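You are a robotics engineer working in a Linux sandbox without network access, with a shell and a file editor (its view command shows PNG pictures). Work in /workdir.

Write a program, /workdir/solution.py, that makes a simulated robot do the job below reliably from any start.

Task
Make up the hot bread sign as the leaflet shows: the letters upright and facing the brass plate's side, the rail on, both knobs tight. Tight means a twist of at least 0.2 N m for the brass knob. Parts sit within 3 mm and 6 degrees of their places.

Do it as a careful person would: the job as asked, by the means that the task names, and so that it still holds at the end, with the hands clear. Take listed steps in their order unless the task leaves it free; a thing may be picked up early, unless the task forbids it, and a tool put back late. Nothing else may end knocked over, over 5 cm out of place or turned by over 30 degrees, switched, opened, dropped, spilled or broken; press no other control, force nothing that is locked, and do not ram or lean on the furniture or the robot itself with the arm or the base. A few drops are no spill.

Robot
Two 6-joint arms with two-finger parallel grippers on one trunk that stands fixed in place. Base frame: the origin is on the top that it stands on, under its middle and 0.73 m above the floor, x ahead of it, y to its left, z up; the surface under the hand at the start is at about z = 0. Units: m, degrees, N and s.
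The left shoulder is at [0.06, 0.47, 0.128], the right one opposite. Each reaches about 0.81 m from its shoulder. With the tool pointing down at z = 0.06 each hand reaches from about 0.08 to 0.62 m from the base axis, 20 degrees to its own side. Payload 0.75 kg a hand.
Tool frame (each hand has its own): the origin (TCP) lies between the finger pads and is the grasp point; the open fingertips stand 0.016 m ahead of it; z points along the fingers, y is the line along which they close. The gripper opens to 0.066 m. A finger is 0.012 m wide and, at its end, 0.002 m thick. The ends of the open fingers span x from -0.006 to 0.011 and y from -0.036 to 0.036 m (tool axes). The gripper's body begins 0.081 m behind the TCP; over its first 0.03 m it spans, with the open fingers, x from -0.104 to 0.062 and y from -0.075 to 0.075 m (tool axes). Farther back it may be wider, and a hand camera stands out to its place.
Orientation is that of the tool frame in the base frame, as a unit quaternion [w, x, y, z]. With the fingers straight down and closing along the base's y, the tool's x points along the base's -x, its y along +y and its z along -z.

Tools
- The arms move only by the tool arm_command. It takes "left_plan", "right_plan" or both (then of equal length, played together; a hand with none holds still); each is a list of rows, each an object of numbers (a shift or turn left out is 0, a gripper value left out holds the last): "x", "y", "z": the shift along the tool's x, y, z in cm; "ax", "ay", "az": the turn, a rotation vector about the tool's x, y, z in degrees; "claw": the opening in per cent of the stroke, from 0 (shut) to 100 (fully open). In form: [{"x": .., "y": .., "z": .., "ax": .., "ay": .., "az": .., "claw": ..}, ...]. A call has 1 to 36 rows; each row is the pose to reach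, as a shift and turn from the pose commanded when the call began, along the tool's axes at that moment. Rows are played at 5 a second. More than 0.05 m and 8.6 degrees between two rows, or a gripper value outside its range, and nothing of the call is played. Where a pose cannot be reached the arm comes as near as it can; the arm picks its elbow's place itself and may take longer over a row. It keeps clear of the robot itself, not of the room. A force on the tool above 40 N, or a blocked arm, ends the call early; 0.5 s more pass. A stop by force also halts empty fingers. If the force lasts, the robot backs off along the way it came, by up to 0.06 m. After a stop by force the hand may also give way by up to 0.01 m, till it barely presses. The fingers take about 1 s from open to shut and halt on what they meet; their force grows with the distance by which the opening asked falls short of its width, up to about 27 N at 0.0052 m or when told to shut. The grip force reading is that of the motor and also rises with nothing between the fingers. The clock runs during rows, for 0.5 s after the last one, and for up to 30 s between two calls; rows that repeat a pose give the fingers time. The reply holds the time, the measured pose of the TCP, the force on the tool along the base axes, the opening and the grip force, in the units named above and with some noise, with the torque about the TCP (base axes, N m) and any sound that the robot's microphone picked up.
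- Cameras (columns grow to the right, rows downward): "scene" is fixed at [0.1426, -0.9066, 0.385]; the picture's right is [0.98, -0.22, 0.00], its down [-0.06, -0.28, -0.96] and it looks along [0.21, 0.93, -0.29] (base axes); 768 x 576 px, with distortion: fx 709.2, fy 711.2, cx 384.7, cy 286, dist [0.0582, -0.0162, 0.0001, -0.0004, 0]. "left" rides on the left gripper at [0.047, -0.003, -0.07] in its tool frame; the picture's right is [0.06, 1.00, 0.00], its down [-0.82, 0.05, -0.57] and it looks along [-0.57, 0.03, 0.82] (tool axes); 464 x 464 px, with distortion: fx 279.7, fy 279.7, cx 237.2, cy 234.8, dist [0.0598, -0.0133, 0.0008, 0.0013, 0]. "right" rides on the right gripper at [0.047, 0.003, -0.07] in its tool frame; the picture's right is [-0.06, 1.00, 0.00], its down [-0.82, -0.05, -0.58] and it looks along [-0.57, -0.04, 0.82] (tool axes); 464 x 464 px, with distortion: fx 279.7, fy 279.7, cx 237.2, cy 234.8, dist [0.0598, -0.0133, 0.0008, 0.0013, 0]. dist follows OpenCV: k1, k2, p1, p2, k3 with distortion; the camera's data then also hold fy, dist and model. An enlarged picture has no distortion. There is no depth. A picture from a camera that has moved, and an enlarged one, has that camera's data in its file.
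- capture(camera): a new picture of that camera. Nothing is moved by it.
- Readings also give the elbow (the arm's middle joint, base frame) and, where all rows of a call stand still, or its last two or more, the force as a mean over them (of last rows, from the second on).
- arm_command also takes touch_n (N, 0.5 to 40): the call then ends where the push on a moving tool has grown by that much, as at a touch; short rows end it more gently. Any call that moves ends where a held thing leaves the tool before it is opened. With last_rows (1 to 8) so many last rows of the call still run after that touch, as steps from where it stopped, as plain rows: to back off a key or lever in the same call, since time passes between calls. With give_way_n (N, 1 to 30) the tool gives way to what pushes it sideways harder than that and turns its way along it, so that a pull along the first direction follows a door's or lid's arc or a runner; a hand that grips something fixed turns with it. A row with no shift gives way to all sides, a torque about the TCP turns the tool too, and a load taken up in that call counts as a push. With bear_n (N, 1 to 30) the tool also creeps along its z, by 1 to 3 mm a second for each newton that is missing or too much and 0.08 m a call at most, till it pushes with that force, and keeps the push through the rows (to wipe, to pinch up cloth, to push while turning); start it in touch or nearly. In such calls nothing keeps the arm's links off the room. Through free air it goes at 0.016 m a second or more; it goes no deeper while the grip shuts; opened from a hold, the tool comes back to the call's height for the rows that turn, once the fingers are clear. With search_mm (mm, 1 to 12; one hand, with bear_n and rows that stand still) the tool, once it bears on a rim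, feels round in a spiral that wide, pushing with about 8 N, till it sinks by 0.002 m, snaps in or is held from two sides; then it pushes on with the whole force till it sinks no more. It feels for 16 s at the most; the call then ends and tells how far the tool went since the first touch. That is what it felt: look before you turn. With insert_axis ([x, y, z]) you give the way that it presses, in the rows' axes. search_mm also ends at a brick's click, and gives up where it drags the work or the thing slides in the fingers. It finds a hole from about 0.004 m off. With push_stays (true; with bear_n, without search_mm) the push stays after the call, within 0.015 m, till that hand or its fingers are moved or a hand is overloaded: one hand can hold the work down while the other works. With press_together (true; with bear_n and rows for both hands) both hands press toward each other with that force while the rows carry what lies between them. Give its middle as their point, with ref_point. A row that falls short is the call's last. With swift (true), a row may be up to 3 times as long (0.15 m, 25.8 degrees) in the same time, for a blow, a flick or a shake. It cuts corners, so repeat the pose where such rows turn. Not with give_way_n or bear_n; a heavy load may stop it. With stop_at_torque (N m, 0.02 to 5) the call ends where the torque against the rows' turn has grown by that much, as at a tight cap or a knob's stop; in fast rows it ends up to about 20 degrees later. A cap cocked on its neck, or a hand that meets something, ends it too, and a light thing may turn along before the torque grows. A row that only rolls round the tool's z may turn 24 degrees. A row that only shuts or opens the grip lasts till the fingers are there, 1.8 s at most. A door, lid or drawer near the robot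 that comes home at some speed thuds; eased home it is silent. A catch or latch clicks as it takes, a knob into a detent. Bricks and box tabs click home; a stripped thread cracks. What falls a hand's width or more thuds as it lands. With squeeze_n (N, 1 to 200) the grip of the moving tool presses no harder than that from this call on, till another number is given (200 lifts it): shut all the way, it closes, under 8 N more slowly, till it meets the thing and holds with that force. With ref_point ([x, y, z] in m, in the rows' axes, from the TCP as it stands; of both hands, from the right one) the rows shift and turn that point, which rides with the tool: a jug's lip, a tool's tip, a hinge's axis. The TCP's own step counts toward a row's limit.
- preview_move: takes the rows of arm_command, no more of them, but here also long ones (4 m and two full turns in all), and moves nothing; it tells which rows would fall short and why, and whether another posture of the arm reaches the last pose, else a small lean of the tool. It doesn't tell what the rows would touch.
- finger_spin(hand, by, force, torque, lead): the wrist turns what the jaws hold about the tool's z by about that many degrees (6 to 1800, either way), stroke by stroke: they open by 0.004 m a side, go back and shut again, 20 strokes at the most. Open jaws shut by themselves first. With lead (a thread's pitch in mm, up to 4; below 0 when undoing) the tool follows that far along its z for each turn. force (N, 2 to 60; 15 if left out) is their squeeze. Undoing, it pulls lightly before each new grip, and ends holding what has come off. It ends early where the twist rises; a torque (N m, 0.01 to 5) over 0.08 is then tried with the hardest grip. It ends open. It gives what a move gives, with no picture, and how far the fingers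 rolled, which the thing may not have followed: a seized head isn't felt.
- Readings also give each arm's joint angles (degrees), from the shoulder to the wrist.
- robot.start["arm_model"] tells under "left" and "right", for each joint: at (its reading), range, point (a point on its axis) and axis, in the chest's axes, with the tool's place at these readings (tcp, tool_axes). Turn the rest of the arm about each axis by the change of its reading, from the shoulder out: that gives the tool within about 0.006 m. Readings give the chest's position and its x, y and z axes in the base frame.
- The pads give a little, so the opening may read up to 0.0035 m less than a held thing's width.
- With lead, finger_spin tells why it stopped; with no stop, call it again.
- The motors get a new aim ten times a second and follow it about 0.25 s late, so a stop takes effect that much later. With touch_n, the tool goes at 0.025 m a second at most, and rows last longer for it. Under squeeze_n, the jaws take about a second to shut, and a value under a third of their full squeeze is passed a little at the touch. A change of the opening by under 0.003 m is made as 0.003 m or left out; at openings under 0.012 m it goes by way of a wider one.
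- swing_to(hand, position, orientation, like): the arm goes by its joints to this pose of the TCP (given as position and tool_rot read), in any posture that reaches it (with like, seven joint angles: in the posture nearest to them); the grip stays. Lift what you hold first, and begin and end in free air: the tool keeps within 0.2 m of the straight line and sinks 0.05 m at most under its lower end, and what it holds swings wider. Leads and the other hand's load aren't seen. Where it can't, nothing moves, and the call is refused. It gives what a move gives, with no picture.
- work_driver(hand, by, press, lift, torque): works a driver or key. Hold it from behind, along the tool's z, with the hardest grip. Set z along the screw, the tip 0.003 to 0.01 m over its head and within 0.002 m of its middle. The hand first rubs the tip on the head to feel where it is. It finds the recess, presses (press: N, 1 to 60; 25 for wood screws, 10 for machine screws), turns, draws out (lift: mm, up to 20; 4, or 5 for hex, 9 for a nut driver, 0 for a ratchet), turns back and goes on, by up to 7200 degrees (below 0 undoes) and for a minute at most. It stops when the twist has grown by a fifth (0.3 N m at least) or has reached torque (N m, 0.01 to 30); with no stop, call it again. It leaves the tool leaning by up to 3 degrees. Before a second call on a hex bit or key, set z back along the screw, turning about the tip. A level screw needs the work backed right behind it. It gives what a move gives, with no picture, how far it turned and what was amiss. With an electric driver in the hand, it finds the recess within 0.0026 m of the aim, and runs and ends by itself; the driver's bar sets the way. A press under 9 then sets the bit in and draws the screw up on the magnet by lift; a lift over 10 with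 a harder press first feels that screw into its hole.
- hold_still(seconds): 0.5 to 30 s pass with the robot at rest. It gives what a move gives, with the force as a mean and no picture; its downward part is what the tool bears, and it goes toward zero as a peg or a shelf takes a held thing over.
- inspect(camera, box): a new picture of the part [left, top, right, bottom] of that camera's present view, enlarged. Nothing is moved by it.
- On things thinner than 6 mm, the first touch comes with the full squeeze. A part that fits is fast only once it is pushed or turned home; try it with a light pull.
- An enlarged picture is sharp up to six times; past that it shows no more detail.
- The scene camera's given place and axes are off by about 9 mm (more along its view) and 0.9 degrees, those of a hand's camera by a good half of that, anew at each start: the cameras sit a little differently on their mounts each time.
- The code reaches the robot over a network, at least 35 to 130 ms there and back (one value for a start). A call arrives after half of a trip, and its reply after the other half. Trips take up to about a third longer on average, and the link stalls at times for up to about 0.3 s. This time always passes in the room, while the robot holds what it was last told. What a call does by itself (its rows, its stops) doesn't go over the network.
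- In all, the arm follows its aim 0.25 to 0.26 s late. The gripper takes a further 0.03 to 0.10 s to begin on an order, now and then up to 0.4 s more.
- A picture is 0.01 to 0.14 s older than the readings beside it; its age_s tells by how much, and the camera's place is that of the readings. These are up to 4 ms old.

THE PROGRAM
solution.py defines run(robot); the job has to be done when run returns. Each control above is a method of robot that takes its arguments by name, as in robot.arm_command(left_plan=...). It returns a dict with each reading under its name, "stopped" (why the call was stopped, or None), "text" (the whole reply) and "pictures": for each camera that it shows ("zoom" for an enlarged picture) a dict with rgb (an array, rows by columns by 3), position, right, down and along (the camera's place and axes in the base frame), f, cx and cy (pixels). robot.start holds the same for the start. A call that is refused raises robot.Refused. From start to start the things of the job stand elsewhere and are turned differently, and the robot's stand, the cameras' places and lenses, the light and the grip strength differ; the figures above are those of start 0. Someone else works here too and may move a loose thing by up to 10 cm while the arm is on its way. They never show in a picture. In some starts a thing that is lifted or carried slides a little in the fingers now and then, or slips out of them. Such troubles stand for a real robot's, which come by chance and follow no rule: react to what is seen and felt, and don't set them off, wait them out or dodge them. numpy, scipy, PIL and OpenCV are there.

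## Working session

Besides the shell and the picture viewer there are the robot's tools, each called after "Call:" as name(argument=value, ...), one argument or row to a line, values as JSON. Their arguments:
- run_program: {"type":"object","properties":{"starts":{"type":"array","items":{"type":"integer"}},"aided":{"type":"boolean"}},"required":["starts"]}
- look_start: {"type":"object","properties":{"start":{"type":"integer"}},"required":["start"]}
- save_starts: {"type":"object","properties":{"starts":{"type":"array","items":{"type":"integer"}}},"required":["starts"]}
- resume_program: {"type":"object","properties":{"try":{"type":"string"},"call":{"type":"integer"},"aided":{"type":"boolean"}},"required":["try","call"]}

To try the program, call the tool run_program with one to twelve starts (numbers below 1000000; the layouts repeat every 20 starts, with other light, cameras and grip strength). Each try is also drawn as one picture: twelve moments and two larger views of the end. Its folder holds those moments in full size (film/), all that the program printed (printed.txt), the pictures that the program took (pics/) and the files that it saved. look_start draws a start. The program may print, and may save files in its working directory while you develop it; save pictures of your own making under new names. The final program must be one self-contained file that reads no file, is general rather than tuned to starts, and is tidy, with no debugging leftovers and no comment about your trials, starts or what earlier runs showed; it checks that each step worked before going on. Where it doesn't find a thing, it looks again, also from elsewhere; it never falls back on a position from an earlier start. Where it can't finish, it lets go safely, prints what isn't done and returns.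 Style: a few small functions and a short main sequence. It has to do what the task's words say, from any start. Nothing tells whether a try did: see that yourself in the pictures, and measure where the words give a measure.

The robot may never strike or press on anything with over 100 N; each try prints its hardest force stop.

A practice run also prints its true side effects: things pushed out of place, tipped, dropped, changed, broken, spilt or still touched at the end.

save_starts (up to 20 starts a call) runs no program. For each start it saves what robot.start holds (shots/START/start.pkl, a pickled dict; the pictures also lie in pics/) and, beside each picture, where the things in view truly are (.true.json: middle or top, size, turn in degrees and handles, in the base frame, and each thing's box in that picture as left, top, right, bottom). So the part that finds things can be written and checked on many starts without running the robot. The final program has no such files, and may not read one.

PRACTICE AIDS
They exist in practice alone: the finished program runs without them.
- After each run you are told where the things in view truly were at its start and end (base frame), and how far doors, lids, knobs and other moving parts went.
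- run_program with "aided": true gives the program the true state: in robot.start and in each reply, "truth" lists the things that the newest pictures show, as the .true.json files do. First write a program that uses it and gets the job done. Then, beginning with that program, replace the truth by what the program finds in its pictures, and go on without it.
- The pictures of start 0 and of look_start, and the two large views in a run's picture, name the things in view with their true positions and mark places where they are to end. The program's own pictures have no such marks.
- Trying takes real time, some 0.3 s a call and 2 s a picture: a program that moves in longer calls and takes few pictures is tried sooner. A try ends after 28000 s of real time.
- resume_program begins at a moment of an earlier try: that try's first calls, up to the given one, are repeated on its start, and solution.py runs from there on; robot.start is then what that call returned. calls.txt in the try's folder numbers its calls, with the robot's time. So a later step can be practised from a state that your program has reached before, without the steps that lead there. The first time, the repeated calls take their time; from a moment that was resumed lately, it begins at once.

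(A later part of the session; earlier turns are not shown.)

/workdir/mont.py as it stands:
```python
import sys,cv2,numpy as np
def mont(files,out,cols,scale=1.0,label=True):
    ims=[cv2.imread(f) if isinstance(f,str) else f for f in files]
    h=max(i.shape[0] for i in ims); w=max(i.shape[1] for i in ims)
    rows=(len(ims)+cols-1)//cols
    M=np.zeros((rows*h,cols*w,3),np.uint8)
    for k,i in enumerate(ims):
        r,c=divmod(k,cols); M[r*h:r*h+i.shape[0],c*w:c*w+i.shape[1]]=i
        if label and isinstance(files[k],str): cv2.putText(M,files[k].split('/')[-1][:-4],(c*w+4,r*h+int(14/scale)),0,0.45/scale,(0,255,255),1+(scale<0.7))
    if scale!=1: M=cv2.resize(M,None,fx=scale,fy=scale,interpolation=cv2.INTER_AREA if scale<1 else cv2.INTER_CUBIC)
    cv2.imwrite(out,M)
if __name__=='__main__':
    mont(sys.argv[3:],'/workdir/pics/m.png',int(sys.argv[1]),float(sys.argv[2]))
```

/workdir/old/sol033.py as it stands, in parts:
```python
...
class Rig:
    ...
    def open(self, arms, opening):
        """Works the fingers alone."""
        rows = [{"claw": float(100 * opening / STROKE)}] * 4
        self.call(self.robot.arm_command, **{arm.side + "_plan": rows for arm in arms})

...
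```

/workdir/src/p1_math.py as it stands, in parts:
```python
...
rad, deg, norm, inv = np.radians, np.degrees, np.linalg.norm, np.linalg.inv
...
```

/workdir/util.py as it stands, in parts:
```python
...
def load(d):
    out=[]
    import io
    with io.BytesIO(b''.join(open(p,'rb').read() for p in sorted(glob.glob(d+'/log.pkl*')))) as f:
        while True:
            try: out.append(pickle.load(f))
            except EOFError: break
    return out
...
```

Call:
run_program(
  starts=[932,933,934,935,936,937,938,939,12347,64010,333326,987651],
)

```text
start 932: the program ran to its end; ended at 1259 s after 995 calls; force stops 0; side effects: none; picture: runs/063_start932/film.png
truly, at the start (base frame, m): sign base middle [0.276, -0.008, 0.048], turned -89.0 degrees; letter e tile middle [0.204, 0.417, 0.035], turned -74.0 degrees; letter q tile middle [0.217, 0.373, 0.035], turned -74.0 degrees; letter t tile middle [0.262, 0.434, 0.055], turned -74.0 degrees; letter n tile middle [0.274, 0.39, 0.055], turned -74.0 degrees; letter u tile middle [0.21, -0.319, 0.035], turned -88.0 degrees; letter p tile middle [0.212, -0.365, 0.035], turned -88.0 degrees; letter o tile middle [0.27, -0.317, 0.055], turned -88.0 degrees; letter e tile middle [0.272, -0.362, 0.055], turned -88.0 degrees; accented letter a tile middle [0.274, -0.408, 0.055], turned -88.0 degrees; sign rail middle [0.172, -0.028, 0.008], turned 89.0 degrees; brass knob middle [0.357, 0.268, 0.013], turned -25.0 degrees; brass knob middle [0.495, -0.268, 0.013], turned -13.0 degrees; rail rest middle [0.38, 0.02, 0.009], turned -90.0 degrees; leaflet middle [0.532, 0.034, 0.133], turned -91.0 degrees; letter block middle [0.243, -0.364, 0.018], turned -88.0 degrees
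truly, at the end (base frame, m): sign base middle [0.275, -0.008, 0.048], turned -90.0 degrees; letter e tile middle [0.275, -0.163, 0.045], turned -90.0 degrees; letter q tile middle [0.275, 0.018, 0.045], turned -90.0 degrees; letter t tile middle [0.275, -0.127, 0.045], turned -90.0 degrees; letter n tile middle [0.275, -0.091, 0.045], turned -90.0 degrees; letter u tile middle [0.275, -0.018, 0.045], turned -89.0 degrees; letter p tile middle [0.274, 0.147, 0.045], turned -90.0 degrees; letter o tile middle [0.274, 0.076, 0.045], turned -90.0 degrees; letter e tile middle [0.275, -0.055, 0.045], turned -90.0 degrees; accented letter a tile middle [0.274, 0.111, 0.045], turned -90.0 degrees; sign rail middle [0.275, -0.007, 0.077], turned 90.0 degrees; brass knob middle [0.274, 0.184, 0.098], turned -113.0 degrees; brass knob middle [0.276, -0.2, 0.098], turned 59.0 degrees; letter r tile middle [0.216, -0.411, 0.035], turned -88.0 degrees; letter f tile middle [0.287, 0.345, 0.055], turned -74.0 degrees; letter block middle [0.246, 0.382, 0.018], turned -74.0 degrees

start 933: the program ran to its end; ended at 1233 s after 989 calls; force stops 0; side effects: none; picture: runs/063_start933/film.png
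truly, at the start (base frame, m): sign base middle [0.271, -0.029, 0.048], turned -96.0 degrees; letter e tile middle [0.243, 0.362, 0.035], turned -75.0 degrees; letter q tile middle [0.255, 0.318, 0.035], turned -75.0 degrees; letter t tile middle [0.301, 0.378, 0.055], turned -75.0 degrees; letter n tile middle [0.313, 0.334, 0.055], turned -75.0 degrees; letter u tile middle [0.254, -0.306, 0.035], turned -86.0 degrees; letter p tile middle [0.258, -0.351, 0.035], turned -86.0 degrees; letter o tile middle [0.314, -0.301, 0.055], turned -86.0 degrees; letter e tile middle [0.318, -0.347, 0.055], turned -86.0 degrees; accented letter a tile middle [0.321, -0.393, 0.055], turned -86.0 degrees; sign rail middle [0.478, -0.026, 0.026], turned -91.0 degrees; brass knob middle [0.552, 0.267, 0.013], turned -41.0 degrees; brass knob middle [0.407, -0.187, 0.013], turned -156.0 degrees; rail rest middle [0.455, 0.0, 0.009], turned -96.0 degrees; letter block middle [0.288, -0.349, 0.018], turned -86.0 degrees; letter r tile middle [0.261, -0.397, 0.035], turned -86.0 degrees
truly, at the end (base frame, m): sign base middle [0.268, -0.029, 0.048], turned -95.0 degrees; letter e tile middle [0.254, -0.183, 0.045], turned -95.0 degrees; letter u tile middle [0.267, -0.04, 0.045], turned -95.0 degrees; letter p tile middle [0.283, 0.125, 0.045], turned -95.0 degrees; letter o tile middle [0.276, 0.054, 0.045], turned -95.0 degrees; letter e tile middle [0.264, -0.075, 0.045], turned -95.0 degrees; accented letter a tile middle [0.279, 0.09, 0.045], turned -95.0 degrees; sign rail middle [0.269, -0.028, 0.077], turned -95.0 degrees; brass knob middle [0.286, 0.162, 0.098], turned -137.0 degrees; brass knob middle [0.25, -0.22, 0.098], turned -146.0 degrees; letter r tile middle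 [0.262, -0.398, 0.035], turned -86.0 degrees; letter block middle [0.289, -0.349, 0.018], turned -86.0 degrees; letter f tile middle [0.325, 0.289, 0.055], turned -75.0 degrees; letter block middle [0.285, 0.326, 0.018], turned -75.0 degrees; letter a tile middle [0.267, 0.274, 0.035], turned -75.0 degrees

start 934: the program ran to its end; ended at 1522 s after 1130 calls; force stops 0; side effects: none; picture: runs/063_start934/film.png
truly, at the start (base frame, m): sign base middle [0.293, -0.025, 0.048], turned -90.0 degrees; letter e tile middle [0.256, 0.34, 0.035], turned -55.0 degrees; letter q tile middle [0.283, 0.302, 0.035], turned -55.0 degrees; letter t tile middle [0.305, 0.374, 0.055], turned -55.0 degrees; letter n tile middle [0.332, 0.337, 0.055], turned -55.0 degrees; letter u tile middle [0.226, -0.369, 0.035], turned -86.0 degrees; letter p tile middle [0.23, -0.414, 0.035], turned -86.0 degrees; letter o tile middle [0.286, -0.364, 0.055], turned -86.0 degrees; letter e tile middle [0.29, -0.41, 0.055], turned -86.0 degrees; accented letter a tile middle [0.293, -0.456, 0.055], turned -86.0 degrees; sign rail middle [0.509, 0.044, 0.008], turned -91.0 degrees; brass knob middle [0.573, 0.262, 0.013], turned 131.0 degrees; brass knob middle [0.365, -0.111, 0.013], turned -90.0 degrees; rail rest middle [0.433, -0.055, 0.009], turned -90.0 degrees; letter a tile middle [0.309, 0.265, 0.035], turned -55.0 degrees; letter f tile middle [0.358, 0.299, 0.055], turned -55.0 degrees
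truly, at the end (base frame, m): sign base middle [0.292, -0.025, 0.048], turned -90.0 degrees; letter e tile middle [0.29, -0.18, 0.045], turned -91.0 degrees; letter q tile middle [0.292, 0.0, 0.045], turned -91.0 degrees; letter t tile middle [0.29, -0.144, 0.045], turned -90.0 degrees; letter n tile middle [0.291, -0.107, 0.045], turned -90.0 degrees; letter u tile middle [0.291, -0.036, 0.045], turned -90.0 degrees; letter p tile middle [0.293, 0.13, 0.045], turned -91.0 degrees; letter o tile middle [0.292, 0.058, 0.045], turned -90.0 degrees; letter e tile middle [0.291, -0.071, 0.045], turned -91.0 degrees; accented letter a tile middle [0.292, 0.095, 0.045], turned -91.0 degrees; sign rail middle [0.292, -0.026, 0.077], turned 89.0 degrees; brass knob middle [0.293, 0.167, 0.098], turned -151.0 degrees; brass knob middle [0.29, -0.217, 0.098], turned -175.0 degrees; letter r tile middle [0.233, -0.46, 0.035], turned -86.0 degrees; letter block middle [0.26, -0.412, 0.018], turned -86.0 degrees; letter f tile middle [0.358, 0.299, 0.055], turned -55.0 degrees

start 935: the program ran to its end; ended at 1292 s after 1059 calls; force stops 0; side effects: none; picture: runs/063_start935/film.png
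truly, at the start (base frame, m): sign base middle [0.256, -0.005, 0.048], turned -94.0 degrees; letter e tile middle [0.202, 0.439, 0.035], turned -105.0 degrees; letter q tile middle [0.19, 0.395, 0.035], turned -105.0 degrees; letter t tile middle [0.26, 0.423, 0.055], turned -105.0 degrees; letter n tile middle [0.248, 0.379, 0.055], turned -105.0 degrees; letter u tile middle [0.194, -0.322, 0.035], turned -69.0 degrees; letter p tile middle [0.211, -0.364, 0.035], turned -69.0 degrees; letter o tile middle [0.25, -0.3, 0.055], turned -69.0 degrees; letter e tile middle [0.267, -0.342, 0.055], turned -69.0 degrees; accented letter a tile middle [0.284, -0.385, 0.055], turned -69.0 degrees; sign rail middle [0.405, -0.036, 0.026], turned -90.0 degrees; brass knob middle [0.547, 0.297, 0.013], turned -4.0 degrees; brass knob middle [0.47, -0.346, 0.013], turned -41.0 degrees; rail rest middle [0.405, -0.036, 0.009], turned -90.0 degrees; leaflet middle [0.588, -0.061, 0.133], turned -88.0 degrees; letter r tile middle [0.228, -0.407, 0.035], turned -69.0 degrees
truly, at the end (base frame, m): sign base middle [0.255, -0.005, 0.048], turned -95.0 degrees; letter e tile middle [0.242, -0.159, 0.045], turned -95.0 degrees; letter q tile middle [0.257, 0.02, 0.045], turned -95.0 degrees; letter t tile middle [0.245, -0.124, 0.045], turned -95.0 degrees; letter n tile middle [0.248, -0.088, 0.045], turned -95.0 degrees; letter u tile middle [0.254, -0.016, 0.045], turned -95.0 degrees; letter p tile middle [0.267, 0.15, 0.045], turned -95.0 degrees; letter o tile middle [0.262, 0.078, 0.045], turned -95.0 degrees; letter e tile middle [0.251, -0.052, 0.045], turned -95.0 degrees; accented letter a tile middle [0.264, 0.114, 0.045], turned -95.0 degrees; sign rail middle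 [0.256, -0.005, 0.078], turned -95.0 degrees; brass knob middle [0.271, 0.186, 0.098], turned 39.0 degrees; brass knob middle [0.24, -0.196, 0.098], turned -142.0 degrees; letter r tile middle [0.229, -0.406, 0.035], turned -69.0 degrees; letter f tile middle [0.236, 0.334, 0.055], turned -105.0 degrees; letter block middle [0.219, 0.386, 0.018], turned -105.0 degrees
Setback: the knob is no longer where it was

start 936: the program ran to its end; ended at 1168 s after 929 calls; force stops 0; side effects: none; picture: runs/063_start936/film.png
truly, at the start (base frame, m): sign base middle [0.215, 0.05, 0.048], turned 72.0 degrees; letter e tile middle [0.377, 0.428, 0.035], turned -77.0 degrees; letter q tile middle [0.388, 0.383, 0.035], turned -77.0 degrees; letter t tile middle [0.435, 0.441, 0.055], turned -77.0 degrees; letter n tile middle [0.446, 0.397, 0.055], turned -77.0 degrees; letter u tile middle [0.256, -0.235, 0.035], turned -104.0 degrees; letter p tile middle [0.246, -0.28, 0.035], turned -104.0 degrees; letter o tile middle [0.315, -0.249, 0.055], turned -104.0 degrees; letter e tile middle [0.304, -0.294, 0.055], turned -104.0 degrees; accented letter a tile middle [0.293, -0.338, 0.055], turned -104.0 degrees; sign rail middle [0.419, 0.039, 0.026], turned -93.0 degrees; brass knob middle [0.185, 0.37, 0.013], turned 18.0 degrees; brass knob middle [0.573, -0.258, 0.013], turned -48.0 degrees; rail rest middle [0.419, 0.039, 0.009], turned -93.0 degrees; letter block middle [0.275, -0.287, 0.018], turned -104.0 degrees; letter r tile middle [0.235, -0.324, 0.035], turned -104.0 degrees
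truly, at the end (base frame, m): sign base middle [0.213, 0.052, 0.048], turned 73.0 degrees; letter e tile middle [0.227, 0.096, 0.045], turned 73.0 degrees; letter q tile middle [0.206, 0.027, 0.045], turned 73.0 degrees; letter t tile middle [0.249, 0.165, 0.045], turned 73.0 degrees; letter n tile middle [0.238, 0.13, 0.045], turned 73.0 degrees; letter u tile middle [0.216, 0.062, 0.045], turned 73.0 degrees; letter p tile middle [0.167, -0.097, 0.045], turned 73.0 degrees; letter o tile middle [0.188, -0.028, 0.045], turned 73.0 degrees; letter e tile middle [0.259, 0.199, 0.045], turned 73.0 degrees; accented letter a tile middle [0.178, -0.062, 0.045], turned 73.0 degrees; sign rail middle [0.212, 0.051, 0.078], turned -107.0 degrees; brass knob middle [0.27, 0.235, 0.099], turned 81.0 degrees; brass knob middle [0.156, -0.132, 0.098], turned -167.0 degrees; letter r tile middle [0.235, -0.324, 0.035], turned -104.0 degrees; letter a tile middle [0.398, 0.338, 0.035], turned -77.0 degrees; letter f tile middle [0.457, 0.352, 0.055], turned -77.0 degrees

start 937: the program ran to its end; ended at 1273 s after 1044 calls; force stops 0; side effects: none; picture: runs/063_start937/film.png
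truly, at the start (base frame, m): sign base middle [0.203, 0.032, 0.048], turned -83.0 degrees; letter e tile middle [0.212, 0.414, 0.035], turned -105.0 degrees; letter q tile middle [0.201, 0.37, 0.035], turned -105.0 degrees; letter t tile middle [0.271, 0.399, 0.055], turned -105.0 degrees; letter n tile middle [0.259, 0.354, 0.055], turned -105.0 degrees; letter u tile middle [0.146, -0.256, 0.035], turned -78.0 degrees; letter p tile middle [0.156, -0.301, 0.035], turned -78.0 degrees; letter o tile middle [0.205, -0.244, 0.055], turned -78.0 degrees; letter e tile middle [0.215, -0.288, 0.055], turned -78.0 degrees; accented letter a tile middle [0.224, -0.333, 0.055], turned -78.0 degrees; sign rail middle [0.34, 0.044, 0.008], turned 86.0 degrees; brass knob middle [0.513, 0.404, 0.013], turned 160.0 degrees; brass knob middle [0.522, -0.35, 0.013], turned -44.0 degrees; letter block middle [0.186, -0.295, 0.018], turned -78.0 degrees; letter r tile middle [0.166, -0.346, 0.035], turned -78.0 degrees; letter block middle [0.23, 0.362, 0.018], turned -105.0 degrees
truly, at the end (base frame, m): sign base middle [0.2, 0.03, 0.048], turned -84.0 degrees; letter e tile middle [0.216, -0.123, 0.045], turned -84.0 degrees; letter q tile middle [0.196, 0.055, 0.045], turned -84.0 degrees; letter t tile middle [0.212, -0.088, 0.045], turned -84.0 degrees; letter n tile middle [0.208, -0.052, 0.045], turned -84.0 degrees; letter u tile middle [0.2, 0.02, 0.045], turned -84.0 degrees; letter p tile middle [0.182, 0.184, 0.045], turned -84.0 degrees; letter o tile middle [0.19, 0.113, 0.045], turned -84.0 degrees; letter e tile middle [0.204, -0.016, 0.045], turned -84.0 degrees; accented letter a tile middle [0.186, 0.148, 0.045], turned -84.0 degrees; sign rail middle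 [0.199, 0.03, 0.077], turned 96.0 degrees; brass knob middle [0.178, 0.221, 0.098], turned 125.0 degrees; brass knob middle [0.221, -0.161, 0.098], turned -52.0 degrees; letter f tile middle [0.248, 0.31, 0.055], turned -105.0 degrees; letter r tile middle [0.166, -0.345, 0.035], turned -78.0 degrees; letter block middle [0.231, 0.362, 0.018], turned -105.0 degrees

start 938: the program ran to its end; ended at 1246 s after 961 calls; force stops 0; side effects: none; picture: runs/063_start938/film.png
truly, at the start (base frame, m): sign base middle [0.273, -0.004, 0.048], turned -85.0 degrees; letter e tile middle [0.295, 0.387, 0.035], turned -72.0 degrees; letter q tile middle [0.309, 0.344, 0.035], turned -72.0 degrees; letter t tile middle [0.352, 0.406, 0.055], turned -72.0 degrees; letter n tile middle [0.366, 0.362, 0.055], turned -72.0 degrees; letter u tile middle [0.337, -0.298, 0.035], turned -124.0 degrees; letter p tile middle [0.311, -0.336, 0.035], turned -124.0 degrees; letter o tile middle [0.386, -0.331, 0.055], turned -124.0 degrees; letter e tile middle [0.361, -0.369, 0.055], turned -124.0 degrees; accented letter a tile middle [0.335, -0.408, 0.055], turned -124.0 degrees; sign rail middle [0.158, -0.037, 0.008], turned -91.0 degrees; brass knob middle [0.394, -0.18, 0.013], turned -7.0 degrees; rail rest middle [0.38, 0.02, 0.009], turned -90.0 degrees; leaflet middle [0.596, 0.037, 0.133], turned -86.0 degrees; letter a tile middle [0.324, 0.3, 0.035], turned -72.0 degrees; letter f tile middle [0.381, 0.319, 0.055], turned -72.0 degrees
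truly, at the end (base frame, m): sign base middle [0.272, -0.004, 0.048], turned -85.0 degrees; letter e tile middle [0.284, -0.158, 0.045], turned -85.0 degrees; letter q tile middle [0.269, 0.021, 0.045], turned -85.0 degrees; letter t tile middle [0.281, -0.123, 0.045], turned -85.0 degrees; letter n tile middle [0.278, -0.087, 0.045], turned -85.0 degrees; letter u tile middle [0.272, -0.015, 0.045], turned -85.0 degrees; letter p tile middle [0.259, 0.15, 0.045], turned -85.0 degrees; letter o tile middle [0.265, 0.079, 0.045], turned -85.0 degrees; letter e tile middle [0.275, -0.051, 0.045], turned -85.0 degrees; accented letter a tile middle [0.262, 0.114, 0.045], turned -86.0 degrees; sign rail middle [0.272, -0.004, 0.077], turned -85.0 degrees; brass knob middle [0.257, 0.187, 0.098], turned -107.0 degrees; brass knob middle [0.287, -0.196, 0.098], turned 52.0 degrees; letter r tile middle [0.285, -0.374, 0.035], turned -124.0 degrees; letter f tile middle [0.381, 0.319, 0.055], turned -72.0 degrees; letter block middle [0.336, -0.353, 0.018], turned -124.0 degrees

start 939: the program ran to its end; ended at 1233 s after 996 calls; force stops 0; side effects: none; picture: runs/063_start939/film.png
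truly, at the start (base frame, m): sign base middle [0.245, 0.0, 0.048], turned -79.0 degrees; letter e tile middle [0.16, 0.351, 0.035], turned -62.0 degrees; letter q tile middle [0.182, 0.31, 0.035], turned -62.0 degrees; letter t tile middle [0.213, 0.379, 0.055], turned -62.0 degrees; letter n tile middle [0.235, 0.339, 0.055], turned -62.0 degrees; letter u tile middle [0.283, -0.285, 0.035], turned -113.0 degrees; letter p tile middle [0.265, -0.327, 0.035], turned -113.0 degrees; letter o tile middle [0.338, -0.309, 0.055], turned -113.0 degrees; letter e tile middle [0.32, -0.351, 0.055], turned -113.0 degrees; accented letter a tile middle [0.301, -0.393, 0.055], turned -113.0 degrees; sign rail middle [0.464, 0.093, 0.008], turned -91.0 degrees; brass knob middle [0.428, 0.36, 0.013], turned 173.0 degrees; brass knob middle [0.415, -0.288, 0.013], turned -138.0 degrees; letter block middle [0.293, -0.339, 0.018], turned -113.0 degrees; letter r tile middle [0.246, -0.369, 0.035], turned -113.0 degrees; letter f tile middle [0.257, 0.298, 0.055], turned -62.0 degrees
truly, at the end (base frame, m): sign base middle [0.243, 0.0, 0.048], turned -79.0 degrees; letter e tile middle [0.271, -0.152, 0.045], turned -79.0 degrees; letter q tile middle [0.238, 0.025, 0.045], turned -79.0 degrees; letter t tile middle [0.264, -0.117, 0.045], turned -80.0 degrees; letter n tile middle [0.258, -0.082, 0.045], turned -79.0 degrees; letter u tile middle [0.245, -0.011, 0.045], turned -79.0 degrees; letter p tile middle [0.214, 0.152, 0.045], turned -79.0 degrees; letter o tile middle [0.227, 0.082, 0.045], turned -80.0 degrees; letter e tile middle [0.251, -0.047, 0.045], turned -79.0 degrees; accented letter a tile middle [0.221, 0.116, 0.045], turned -79.0 degrees; sign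 rail middle [0.244, -0.001, 0.078], turned -79.0 degrees; brass knob middle [0.208, 0.189, 0.098], turned 145.0 degrees; brass knob middle [0.278, -0.189, 0.098], turned -117.0 degrees; letter r tile middle [0.248, -0.37, 0.035], turned -114.0 degrees; letter f tile middle [0.258, 0.297, 0.055], turned -62.0 degrees; letter block middle [0.294, -0.34, 0.018], turned -114.0 degrees

start 12347: the program ran to its end; ended at 1273 s after 970 calls; force stops 0; side effects: none; picture: runs/063_start12347/film.png
truly, at the start (base frame, m): sign base middle [0.191, 0.095, 0.048], turned -85.0 degrees; letter e tile middle [0.223, 0.487, 0.035], turned -94.0 degrees; letter q tile middle [0.22, 0.441, 0.035], turned -94.0 degrees; letter t tile middle [0.283, 0.483, 0.055], turned -94.0 degrees; letter n tile middle [0.28, 0.437, 0.055], turned -94.0 degrees; letter u tile middle [0.199, -0.216, 0.035], turned -67.0 degrees; letter p tile middle [0.217, -0.258, 0.035], turned -67.0 degrees; letter o tile middle [0.254, -0.193, 0.055], turned -67.0 degrees; letter e tile middle [0.272, -0.235, 0.055], turned -67.0 degrees; accented letter a tile middle [0.29, -0.277, 0.055], turned -67.0 degrees; sign rail middle [0.311, 0.1, 0.026], turned -85.0 degrees; brass knob middle [0.454, -0.234, 0.013], turned 153.0 degrees; rail rest middle [0.311, 0.1, 0.009], turned -85.0 degrees; letter block middle [0.245, -0.246, 0.018], turned -67.0 degrees; letter r tile middle [0.235, -0.301, 0.035], turned -67.0 degrees; leaflet middle [0.571, 0.117, 0.133], turned -78.0 degrees
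truly, at the end (base frame, m): sign base middle [0.19, 0.096, 0.048], turned -85.0 degrees; letter e tile middle [0.203, -0.059, 0.045], turned -85.0 degrees; letter q tile middle [0.188, 0.121, 0.045], turned -85.0 degrees; letter t tile middle [0.2, -0.023, 0.045], turned -85.0 degrees; letter n tile middle [0.197, 0.013, 0.045], turned -85.0 degrees; letter u tile middle [0.191, 0.085, 0.045], turned -85.0 degrees; letter p tile middle [0.177, 0.25, 0.045], turned -85.0 degrees; letter o tile middle [0.183, 0.178, 0.045], turned -85.0 degrees; letter e tile middle [0.194, 0.049, 0.045], turned -85.0 degrees; accented letter a tile middle [0.18, 0.214, 0.045], turned -85.0 degrees; sign rail middle [0.191, 0.096, 0.077], turned -85.0 degrees; brass knob middle [0.174, 0.287, 0.098], turned -143.0 degrees; brass knob middle [0.206, -0.096, 0.098], turned -160.0 degrees; letter f tile middle [0.277, 0.391, 0.055], turned -94.0 degrees; letter a tile middle [0.217, 0.395, 0.035], turned -94.0 degrees; letter block middle [0.251, 0.439, 0.018], turned -94.0 degrees

start 64010: the program ran to its end; ended at 1294 s after 1015 calls; force stops 0; side effects: none; picture: runs/063_start64010/film.png
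truly, at the start (base frame, m): sign base middle [0.21, 0.089, 0.048], turned 85.0 degrees; letter e tile middle [0.231, 0.483, 0.035], turned -106.0 degrees; letter q tile middle [0.219, 0.439, 0.035], turned -106.0 degrees; letter t tile middle [0.289, 0.467, 0.055], turned -106.0 degrees; letter n tile middle [0.277, 0.423, 0.055], turned -106.0 degrees; letter u tile middle [0.107, -0.211, 0.035], turned -103.0 degrees; letter p tile middle [0.097, -0.256, 0.035], turned -103.0 degrees; letter o tile middle [0.165, -0.225, 0.055], turned -103.0 degrees; letter e tile middle [0.155, -0.27, 0.055], turned -103.0 degrees; accented letter a tile middle [0.145, -0.315, 0.055], turned -103.0 degrees; sign rail middle [0.415, 0.058, 0.013], turned -95.0 degrees; brass knob middle [0.369, 0.38, 0.013], turned -139.0 degrees; letter block middle [0.248, 0.43, 0.018], turned -106.0 degrees; letter block middle [0.126, -0.263, 0.018], turned -103.0 degrees; letter f tile middle [0.264, 0.378, 0.055], turned -106.0 degrees; letter a tile middle [0.206, 0.394, 0.035], turned -106.0 degrees
truly, at the end (base frame, m): sign base middle [0.208, 0.089, 0.048], turned 86.0 degrees; letter e tile middle [0.212, 0.136, 0.045], turned 86.0 degrees; letter q tile middle [0.207, 0.064, 0.045], turned 86.0 degrees; letter t tile middle [0.218, 0.208, 0.045], turned 86.0 degrees; letter n tile middle [0.215, 0.172, 0.045], turned 86.0 degrees; letter u tile middle [0.21, 0.1, 0.045], turned 86.0 degrees; letter p tile middle [0.197, -0.066, 0.045], turned 86.0 degrees; letter o tile middle [0.203, 0.006, 0.045], turned 86.0 degrees; letter e tile middle [0.22, 0.244, 0.045], turned 86.0 degrees; accented letter a tile middle [0.2, -0.029, 0.045], turned 86.0 degrees; sign rail middle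 [0.208, 0.09, 0.077], turned -94.0 degrees; brass knob middle [0.222, 0.281, 0.098], turned 143.0 degrees; brass knob middle [0.194, -0.102, 0.098], turned 94.0 degrees; letter f tile middle [0.264, 0.378, 0.055], turned -106.0 degrees; letter a tile middle [0.206, 0.394, 0.035], turned -106.0 degrees; letter block middle [0.248, 0.43, 0.018], turned -106.0 degrees

start 333326: the program ran to its end; ended at 1319 s after 1043 calls; force stops 0; side effects: none; picture: runs/063_start333326/film.png
truly, at the start (base frame, m): sign base middle [0.331, -0.004, 0.048], turned -91.0 degrees; letter e tile middle [0.213, 0.376, 0.035], turned -74.0 degrees; letter q tile middle [0.226, 0.332, 0.035], turned -74.0 degrees; letter t tile middle [0.27, 0.393, 0.055], turned -74.0 degrees; letter n tile middle [0.283, 0.349, 0.055], turned -74.0 degrees; letter u tile middle [0.22, -0.342, 0.035], turned -104.0 degrees; letter p tile middle [0.209, -0.387, 0.035], turned -104.0 degrees; letter o tile middle [0.278, -0.357, 0.055], turned -104.0 degrees; letter e tile middle [0.267, -0.401, 0.055], turned -104.0 degrees; accented letter a tile middle [0.256, -0.446, 0.055], turned -104.0 degrees; sign rail middle [0.429, -0.025, 0.026], turned -87.0 degrees; brass knob middle [0.143, -0.003, 0.013], turned -7.0 degrees; brass knob middle [0.45, -0.362, 0.013], turned -107.0 degrees; letter f tile middle [0.296, 0.305, 0.055], turned -74.0 degrees; letter block middle [0.255, 0.34, 0.018], turned -74.0 degrees; letter a tile middle [0.239, 0.288, 0.035], turned -74.0 degrees
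truly, at the end (base frame, m): sign base middle [0.33, -0.004, 0.048], turned -91.0 degrees; letter q tile middle [0.33, 0.021, 0.045], turned -91.0 degrees; letter u tile middle [0.329, -0.015, 0.045], turned -91.0 degrees; letter p tile middle [0.332, 0.15, 0.045], turned -91.0 degrees; letter o tile middle [0.331, 0.079, 0.045], turned -91.0 degrees; letter e tile middle [0.328, -0.052, 0.045], turned -91.0 degrees; accented letter a tile middle [0.331, 0.115, 0.045], turned -91.0 degrees; sign rail middle [0.329, -0.005, 0.078], turned -91.0 degrees; brass knob middle [0.334, 0.187, 0.099], turned -53.0 degrees; brass knob middle [0.326, -0.196, 0.099], turned -117.0 degrees; letter f tile middle [0.297, 0.304, 0.055], turned -74.0 degrees; letter block middle [0.256, 0.34, 0.018], turned -74.0 degrees; letter r tile middle [0.198, -0.432, 0.035], turned -104.0 degrees; letter a tile middle [0.24, 0.287, 0.035], turned -74.0 degrees; letter block middle [0.239, -0.394, 0.018], turned -104.0 degrees

start 987651: the program ran to its end; ended at 1321 s after 1032 calls; force stops 0; side effects: none; picture: runs/063_start987651/film.png
truly, at the start (base frame, m): sign base middle [0.227, 0.121, 0.048], turned -87.0 degrees; letter e tile middle [0.216, 0.541, 0.035], turned -79.0 degrees; letter q tile middle [0.225, 0.496, 0.035], turned -79.0 degrees; letter t tile middle [0.274, 0.552, 0.055], turned -79.0 degrees; letter n tile middle [0.283, 0.507, 0.055], turned -79.0 degrees; letter u tile middle [0.194, -0.157, 0.035], turned -100.0 degrees; letter p tile middle [0.186, -0.202, 0.035], turned -100.0 degrees; letter o tile middle [0.253, -0.167, 0.055], turned -100.0 degrees; letter e tile middle [0.245, -0.213, 0.055], turned -100.0 degrees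; accented letter a tile middle [0.237, -0.258, 0.055], turned -100.0 degrees; sign rail middle [0.351, 0.103, 0.026], turned 94.0 degrees; brass knob middle [0.002, 0.143, 0.013], turned -117.0 degrees; brass knob middle [0.357, -0.248, 0.013], turned 91.0 degrees; rail rest middle [0.358, 0.122, 0.009], turned -86.0 degrees; leaflet middle [0.54, 0.019, 0.133], turned -96.0 degrees; letter block middle [0.216, -0.208, 0.018], turned -100.0 degrees
truly, at the end (base frame, m): sign base middle [0.224, 0.122, 0.048], turned -87.0 degrees; letter e tile middle [0.233, -0.033, 0.045], turned -87.0 degrees; letter q tile middle [0.223, 0.146, 0.045], turned -87.0 degrees; letter t tile middle [0.231, 0.003, 0.045], turned -87.0 degrees; letter n tile middle [0.229, 0.038, 0.045], turned -87.0 degrees; letter p tile middle [0.214, 0.276, 0.045], turned -87.0 degrees; letter o tile middle [0.219, 0.204, 0.045], turned -87.0 degrees; letter e tile middle [0.227, 0.075, 0.045], turned -87.0 degrees; accented letter a tile middle [0.217, 0.24, 0.045], turned -86.0 degrees; sign rail middle [0.224, 0.121, 0.078], turned 93.0 degrees; brass knob middle [0.213, 0.313, 0.099], turned -176.0 degrees; brass knob middle [0.236, -0.07, 0.099], turned 61.0 degrees; letter f tile middle [0.293, 0.462, 0.055], turned -79.0 degrees; letter a tile middle [0.234, 0.45, 0.035], turned -79.0 degrees; letter block middle [0.255, 0.502, 0.018], turned -79.0 degrees; letter r tile middle [0.179, -0.247, 0.035], turned -100.0 degrees
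```

```bash
cd /workdir; cat hid5.py; cat callno.py; ls runs/062_start826 runs/062_start826/film; ls runs/062_start826/pics | wc -l; ls runs/062_start826/pics | tail -4; cat runs/062_start826/printed.txt
```

```text
import sys,glob,json,cv2,numpy as np
from mont import mont
B=[('602',(.25,.021,73),.011),('602',(.25,.021,73),.119),('8815',(.254,-.005,-94),-.083),('8815',(.254,-.005,-94),.047),('8815',(.254,-.005,-94),.155),('260450',(.209,.09,86),.155)]
out=[]; num=lambda f:int(f.split('/')[-1].split('_')[0])
def add(s,f):
    im=cv2.resize(cv2.imread(f),(464,464)); im=(255*(im/255)**.7).astype(np.uint8); cv2.putText(im,s+' '+f.split('/')[-1][:-4],(4,455),0,.9,(0,255,255),2); out.append(im)
for s,(x,y,a),u in B:
    ax=np.array([np.cos(np.radians(a)),np.sin(np.radians(a)),0]); p=np.array([x,y,.045])+u*ax; back=np.array([-ax[1],ax[0],0])
    C=[]
    for f in sorted(glob.glob(f'runs/053_start{s}/pics/*t.json'),key=num):
        c=json.load(open(f)); d=p-np.array(c['position']); r=np.linalg.norm(d)
        if num(f)>130 and abs(c['position'][2]-.29)<.025 and d@c['along']/r>.82 and .1<np.linalg.norm(d[:2])<.23 and abs(d@c['right'])<.04 and d@c['down']<0 and d@back>0: C.append(f)
    add(s,C[-1][:-5]+'.png')
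for d in sorted(glob.glob('runs/053_*')):
    Z=sorted(glob.glob(d+'/pics/*zoom*.png'),key=num); print(d[14:],[num(f) for f in Z])
    if d.endswith('47231'):
        z=[f for f in Z if num(f)>250][0]; add('47231',z)
        F=[f for f in sorted(glob.glob(d+'/pics/*t.png'),key=num) if num(f)<num(z) and json.load(open(f[:-4]+'.json'))['position'][2]<.275]
        for f in F[-3:]: add('47231',f)
mont(out,'pics/m.png',5,.66)
import sys,glob
d,k=sys.argv[1],int(sys.argv[2]); num=lambda f:int(f.split('/')[-1].split('_')[0])
P=sorted({num(f) for f in glob.glob(d+'/pics/*.png')}-{0}); L=open(d+'/calls.txt').read().strip().split('\n')
C=[i for i,l in enumerate(L) if l.endswith(('capture','inspect'))]; i=C[P.index(k)]
print(len(P),len(C),' | '.join(L[i-5:i+1]))
runs/062_start826:
calls.txt
film
film.png
pics
printed.txt
solution.py

runs/062_start826/film:
00_0s.png
01_56s.png
02_94s.png
03_159s.png
04_254s.png
05_355s.png
06_542s.png
07_708s.png
08_875s.png
09_1098s.png
10_1282s.png
11_1544s.png
546
967_right.json
967_right.png
988_right.json
988_right.png
Setback: the rail does not go in
Setback: the knob is no longer where it was
```

```bash
cd /workdir && cat > hid6.py <<'EOF'
import sys,glob,json,cv2,numpy as np
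from mont import mont
X=[(36*(k-4)+(11 if k>2 else -11))/1000 for k in range(9)]
B=[('824',(.232,-.029,73),(0,1,2,3,4,5,6,7,8)),('829',(.2,-.068,-92),(3,6,7,8)),('830',(.21,.089,85),(0,)),('933',(.269,-.029,-95),(3,6,7)),('333326',(.33,-.004,-91),(6,7,8)),('987651',(.225,.122,-87),(4,))]
out=[]; num=lambda f:int(f.split('/')[-1].split('_')[0])
for s,(x,y,a),ks in B:
  for k in ks:
    ax=np.array([np.cos(np.radians(a)),np.sin(np.radians(a)),0]); p=np.array([x,y,.045])+X[k]*ax; back=np.array([-ax[1],ax[0],0])
    C=[]
    for f in sorted(glob.glob(f'runs/06[23]_start{s}/pics/*t.json'),key=num):
        c=json.load(open(f)); d=p-np.array(c['position']); r=np.linalg.norm(d)
        if num(f)>110 and abs(c['position'][2]-.29)<.025 and d@c['along']/r>.82 and .1<np.linalg.norm(d[:2])<.23 and abs(d@c['right'])<.04 and d@c['down']<0 and d@back>0: C.append(f)
    if not C: print('none',s,k); continue
    f=C[-1][:-5]+'.png'
    if any(f==g for g,_ in out): continue
    im=cv2.imread(f)[:260,72:392][::-1,::-1]; im=cv2.resize((255*(im/255)**.7).astype(np.uint8),None,fx=1.15,fy=1.15); cv2.putText(im,f'{s} {"PAOQUENTE"[k]} {num(f)}',(4,20),0,.7,(0,255,255),2); out.append((f,im))
mont([i for _,i in out],'pics/m.png',4)
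EOF
python3 hid6.py
```

```text
(no output)
```

View /workdir/pics/m.png

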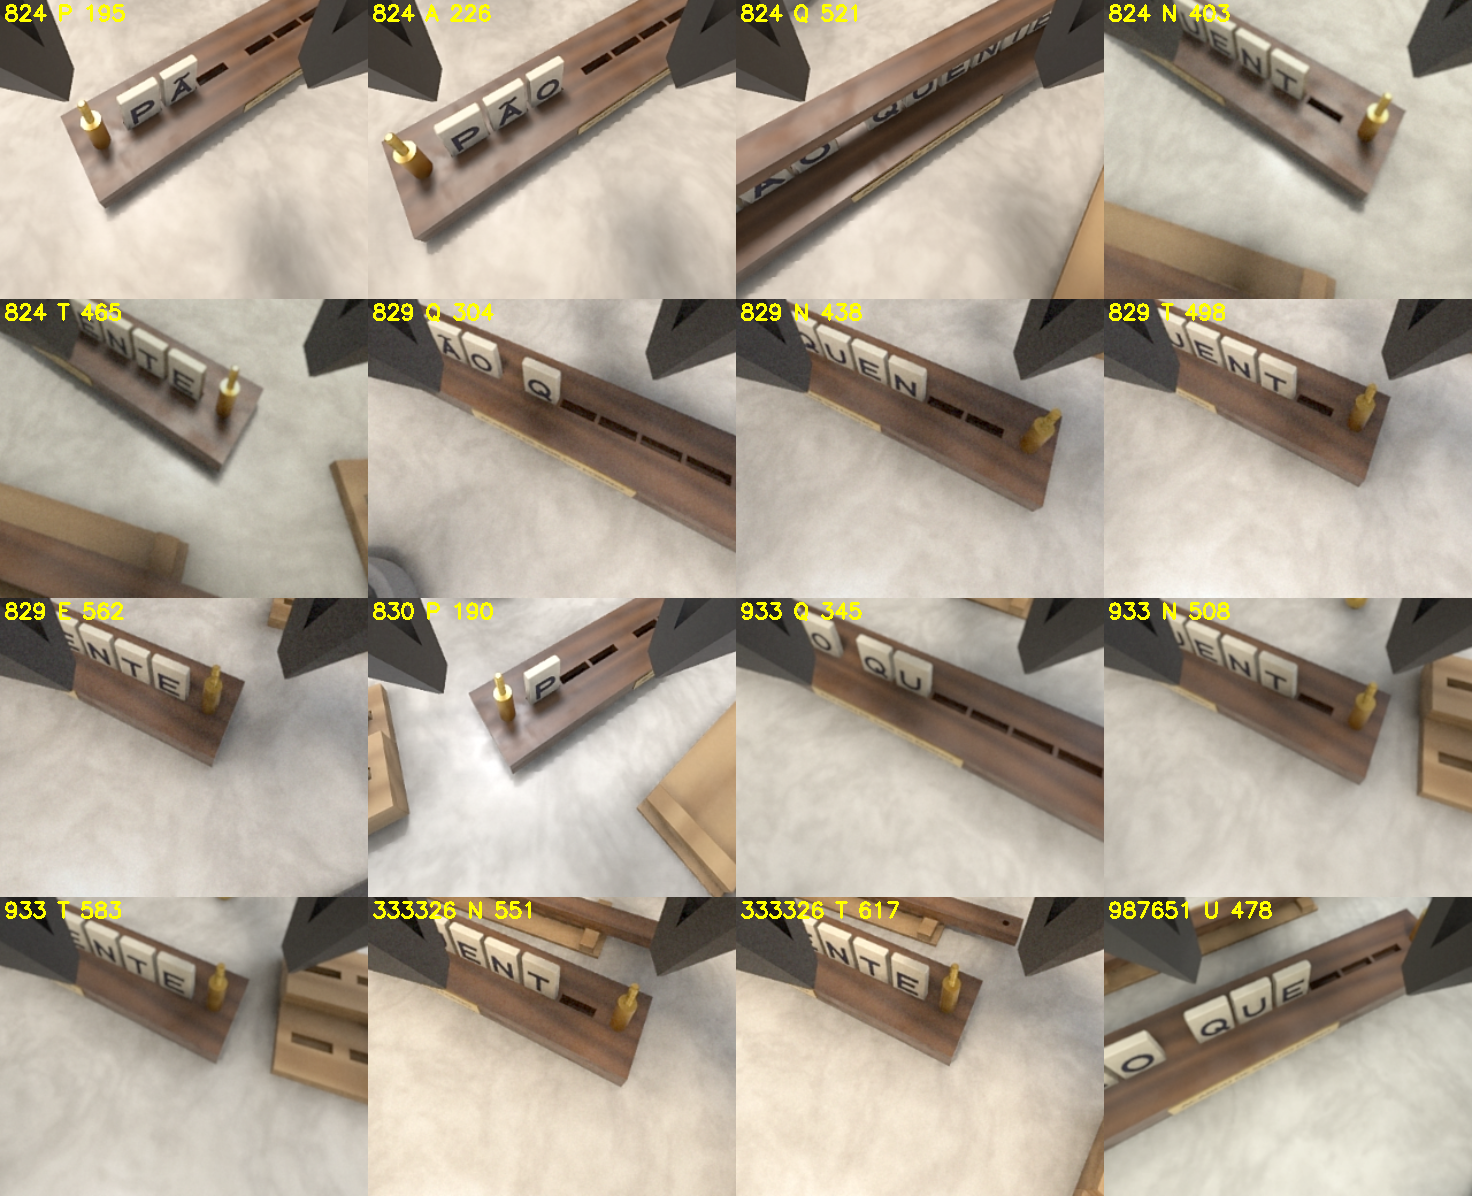

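View /workdir/runs/062_start826/film.png

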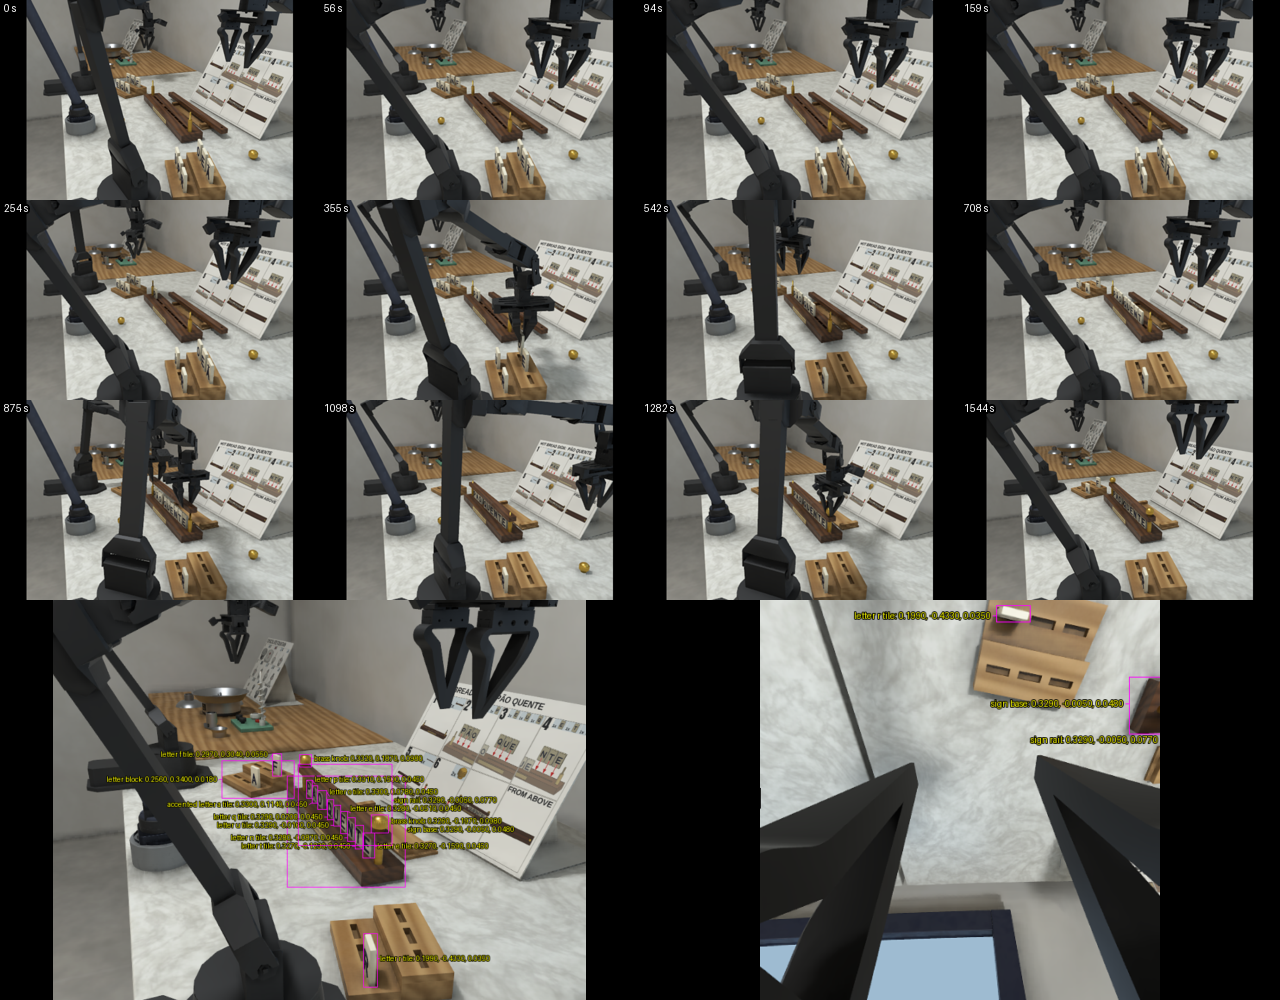

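```bash
cd /workdir && cat > hid7.py <<'EOF'
import sys,glob,json,cv2,numpy as np
from mont import mont
out=[]; num=lambda f:int(f.split('/')[-1].split('_')[0])
def add(s,f):
    im=cv2.resize(cv2.imread(f),(464,464)); im=(255*(im/255)**.7).astype(np.uint8); cv2.putText(im,s+' '+f.split('/')[-1][:-4],(4,455),0,.9,(0,255,255),2); out.append(im)
for d in sorted(glob.glob('runs/06[23]_*')):
    Z=sorted(glob.glob(d+'/pics/*zoom*.png'),key=num); N=[num(f) for f in Z]; print(d[14:],N)
    if d[14:] in ('821','822','824','831'):
        last=0
        for f in Z:
            if num(f)>140 and num(f)-last>40: add(d[14:],f)
            last=num(f)
d='runs/062_start826'
F=[f for f in sorted(glob.glob(d+'/pics/*t.png'),key=num) if 570<num(f)<800]
print([(num(f),f.split('_')[-1][0],round(json.load(open(f[:-4]+'.json'))['position'][2]*1000)) for f in F])
mont(out,'pics/m.png',5,.6)
EOF
python3 hid7.py
```

```text
820 [18, 108, 115, 122]
821 [18, 26, 116, 121, 128, 846, 851, 855, 955, 961, 965]
822 [18, 26, 119, 124, 130, 823, 829, 836, 884, 890, 894]
823 [15, 20, 104, 111, 118]
824 [18, 26, 109, 116, 123, 532, 536, 540]
825 [15, 105, 109, 116]
826 [15, 108, 115, 122, 890, 894, 898]
827 [15, 20, 108, 115, 577]
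828 [15, 20, 99, 106, 113]
829 [18, 23, 133, 140, 147]
830 [15, 20, 113, 120, 127]
831 [15, 20, 123, 130, 137, 410, 416, 420, 425, 429, 433, 437, 466, 472, 479, 484, 488, 540, 544, 548, 552, 915, 919, 924, 945, 949, 953]
12347 [15, 20, 95, 102, 109]
333326 [15, 109, 116, 123]
64010 [15, 20, 115, 122, 129]
932 [18, 110, 117, 124]
933 [18, 23, 106, 113, 120]
934 [18, 117, 122, 129]
935 [15, 109, 116, 123, 677, 682, 686]
936 [18, 26, 108, 115, 122]
937 [15, 20, 143, 150, 157]
938 [15, 109, 116, 123]
939 [18, 26, 116, 120, 127]
987651 [15, 20, 123, 130, 137]
[(575, 'l', 187), (580, 'l', 179), (582, 'l', 134), (586, 'l', 119), (588, 'l', 160), (595, 'r', 257), (597, 'r', 148), (603, 'r', 177), (608, 'r', 199), (609, 'r', 199), (611, 'r', 150), (624, 'r', 284), (630, 'l', 265), (633, 'r', 262), (635, 'l', 141), (636, 'r', 136), (641, 'l', 229), (642, 'r', 222), (644, 'l', 210), (645, 'r', 203), (646, 'l', 210), (647, 'r', 203), (650, 'l', 189), (651, 'r', 186), (660, 'l', 212), (661, 'r', 204), (664, 'l', 190), (665, 'r', 187), (676, 'l', 212), (677, 'r', 206), (680, 'l', 191), (681, 'r', 188), (690, 'l', 209), (691, 'r', 206), (694, 'l', 188), (695, 'r', 186), (705, 'l', 211), (706, 'r', 205), (708, 'l', 190), (709, 'r', 186), (715, 'l', 210), (716, 'r', 206), (718, 'l', 190), (719, 'r', 187), (726, 'l', 208), (727, 'r', 207), (729, 'l', 192), (730, 'r', 186), (740, 'l', 211), (741, 'r', 206), (743, 'l', 190), (744, 'r', 186), (750, 'l', 210), (751, 'r', 206), (753, 'l', 190), (754, 'r', 185), (763, 'l', 208), (764, 'r', 207), (767, 'l', 188), (768, 'r', 187), (779, 'l', 211), (780, 'r', 205), (783, 'l', 189), (784, 'r', 185), (793, 'l', 212), (794, 'r', 205), (796, 'l', 190), (797, 'r', 185)]
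```

View /workdir/pics/m.png

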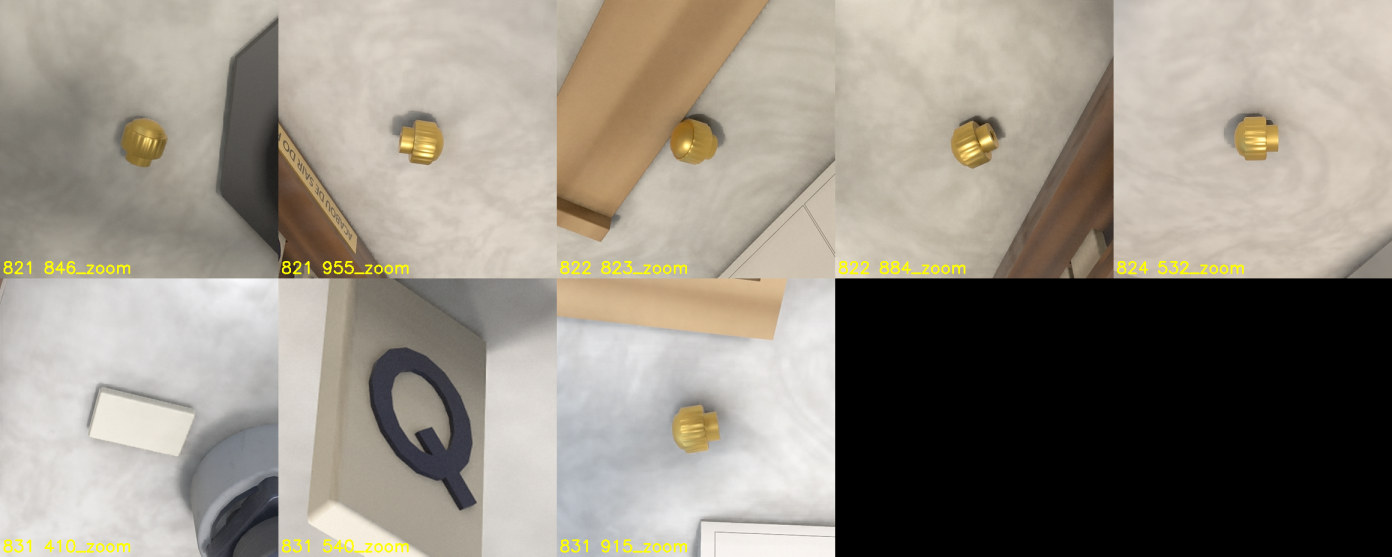

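```bash
cd /workdir && cat > hid8.py <<'EOF'
import sys,glob,json,cv2,numpy as np
from mont import mont
out=[]; num=lambda f:int(f.split('/')[-1].split('_')[0])
def add(s,f):
    im=cv2.resize(cv2.imread(f)[70:290,125:345],None,fx=1.4,fy=1.4,interpolation=cv2.INTER_CUBIC); im=(255*(im/255)**.7).astype(np.uint8); cv2.putText(im,s+' '+f.split('/')[-1][:-4]+' z%d'%(1000*json.load(open(f[:-4]+'.json'))['position'][2]),(4,300),0,.55,(0,255,255),2); out.append(im)
for s,z in (('831',410),('821',955),('822',884)):
    d='runs/062_start'+s
    F=[f for f in sorted(glob.glob(d+'/pics/*t.png'),key=num) if num(f)<z and json.load(open(f[:-4]+'.json'))['position'][2]<.25]
    print([f.split('/')[-1] for f in F[-12:]])
    for f in F[-(10 if s=='831' else 5):]: add(s,f)
mont(out,'pics/m.png',5)
EOF
python3 hid8.py
```

```text
['312_left.png', '318_left.png', '319_left.png', '322_left.png', '356_left.png', '362_left.png', '367_left.png', '369_left.png', '379_left.png', '382_left.png', '385_left.png', '389_left.png']
['702_right.png', '726_right.png', '748_right.png', '769_right.png', '791_right.png', '801_right.png', '825_left.png', '916_left.png', '921_left.png', '926_left.png', '928_left.png', '933_left.png']
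['707_right.png', '730_right.png', '751_right.png', '775_right.png', '785_right.png', '793_left.png', '839_left.png', '841_left.png', '849_left.png', '855_left.png', '857_left.png', '862_left.png']
```

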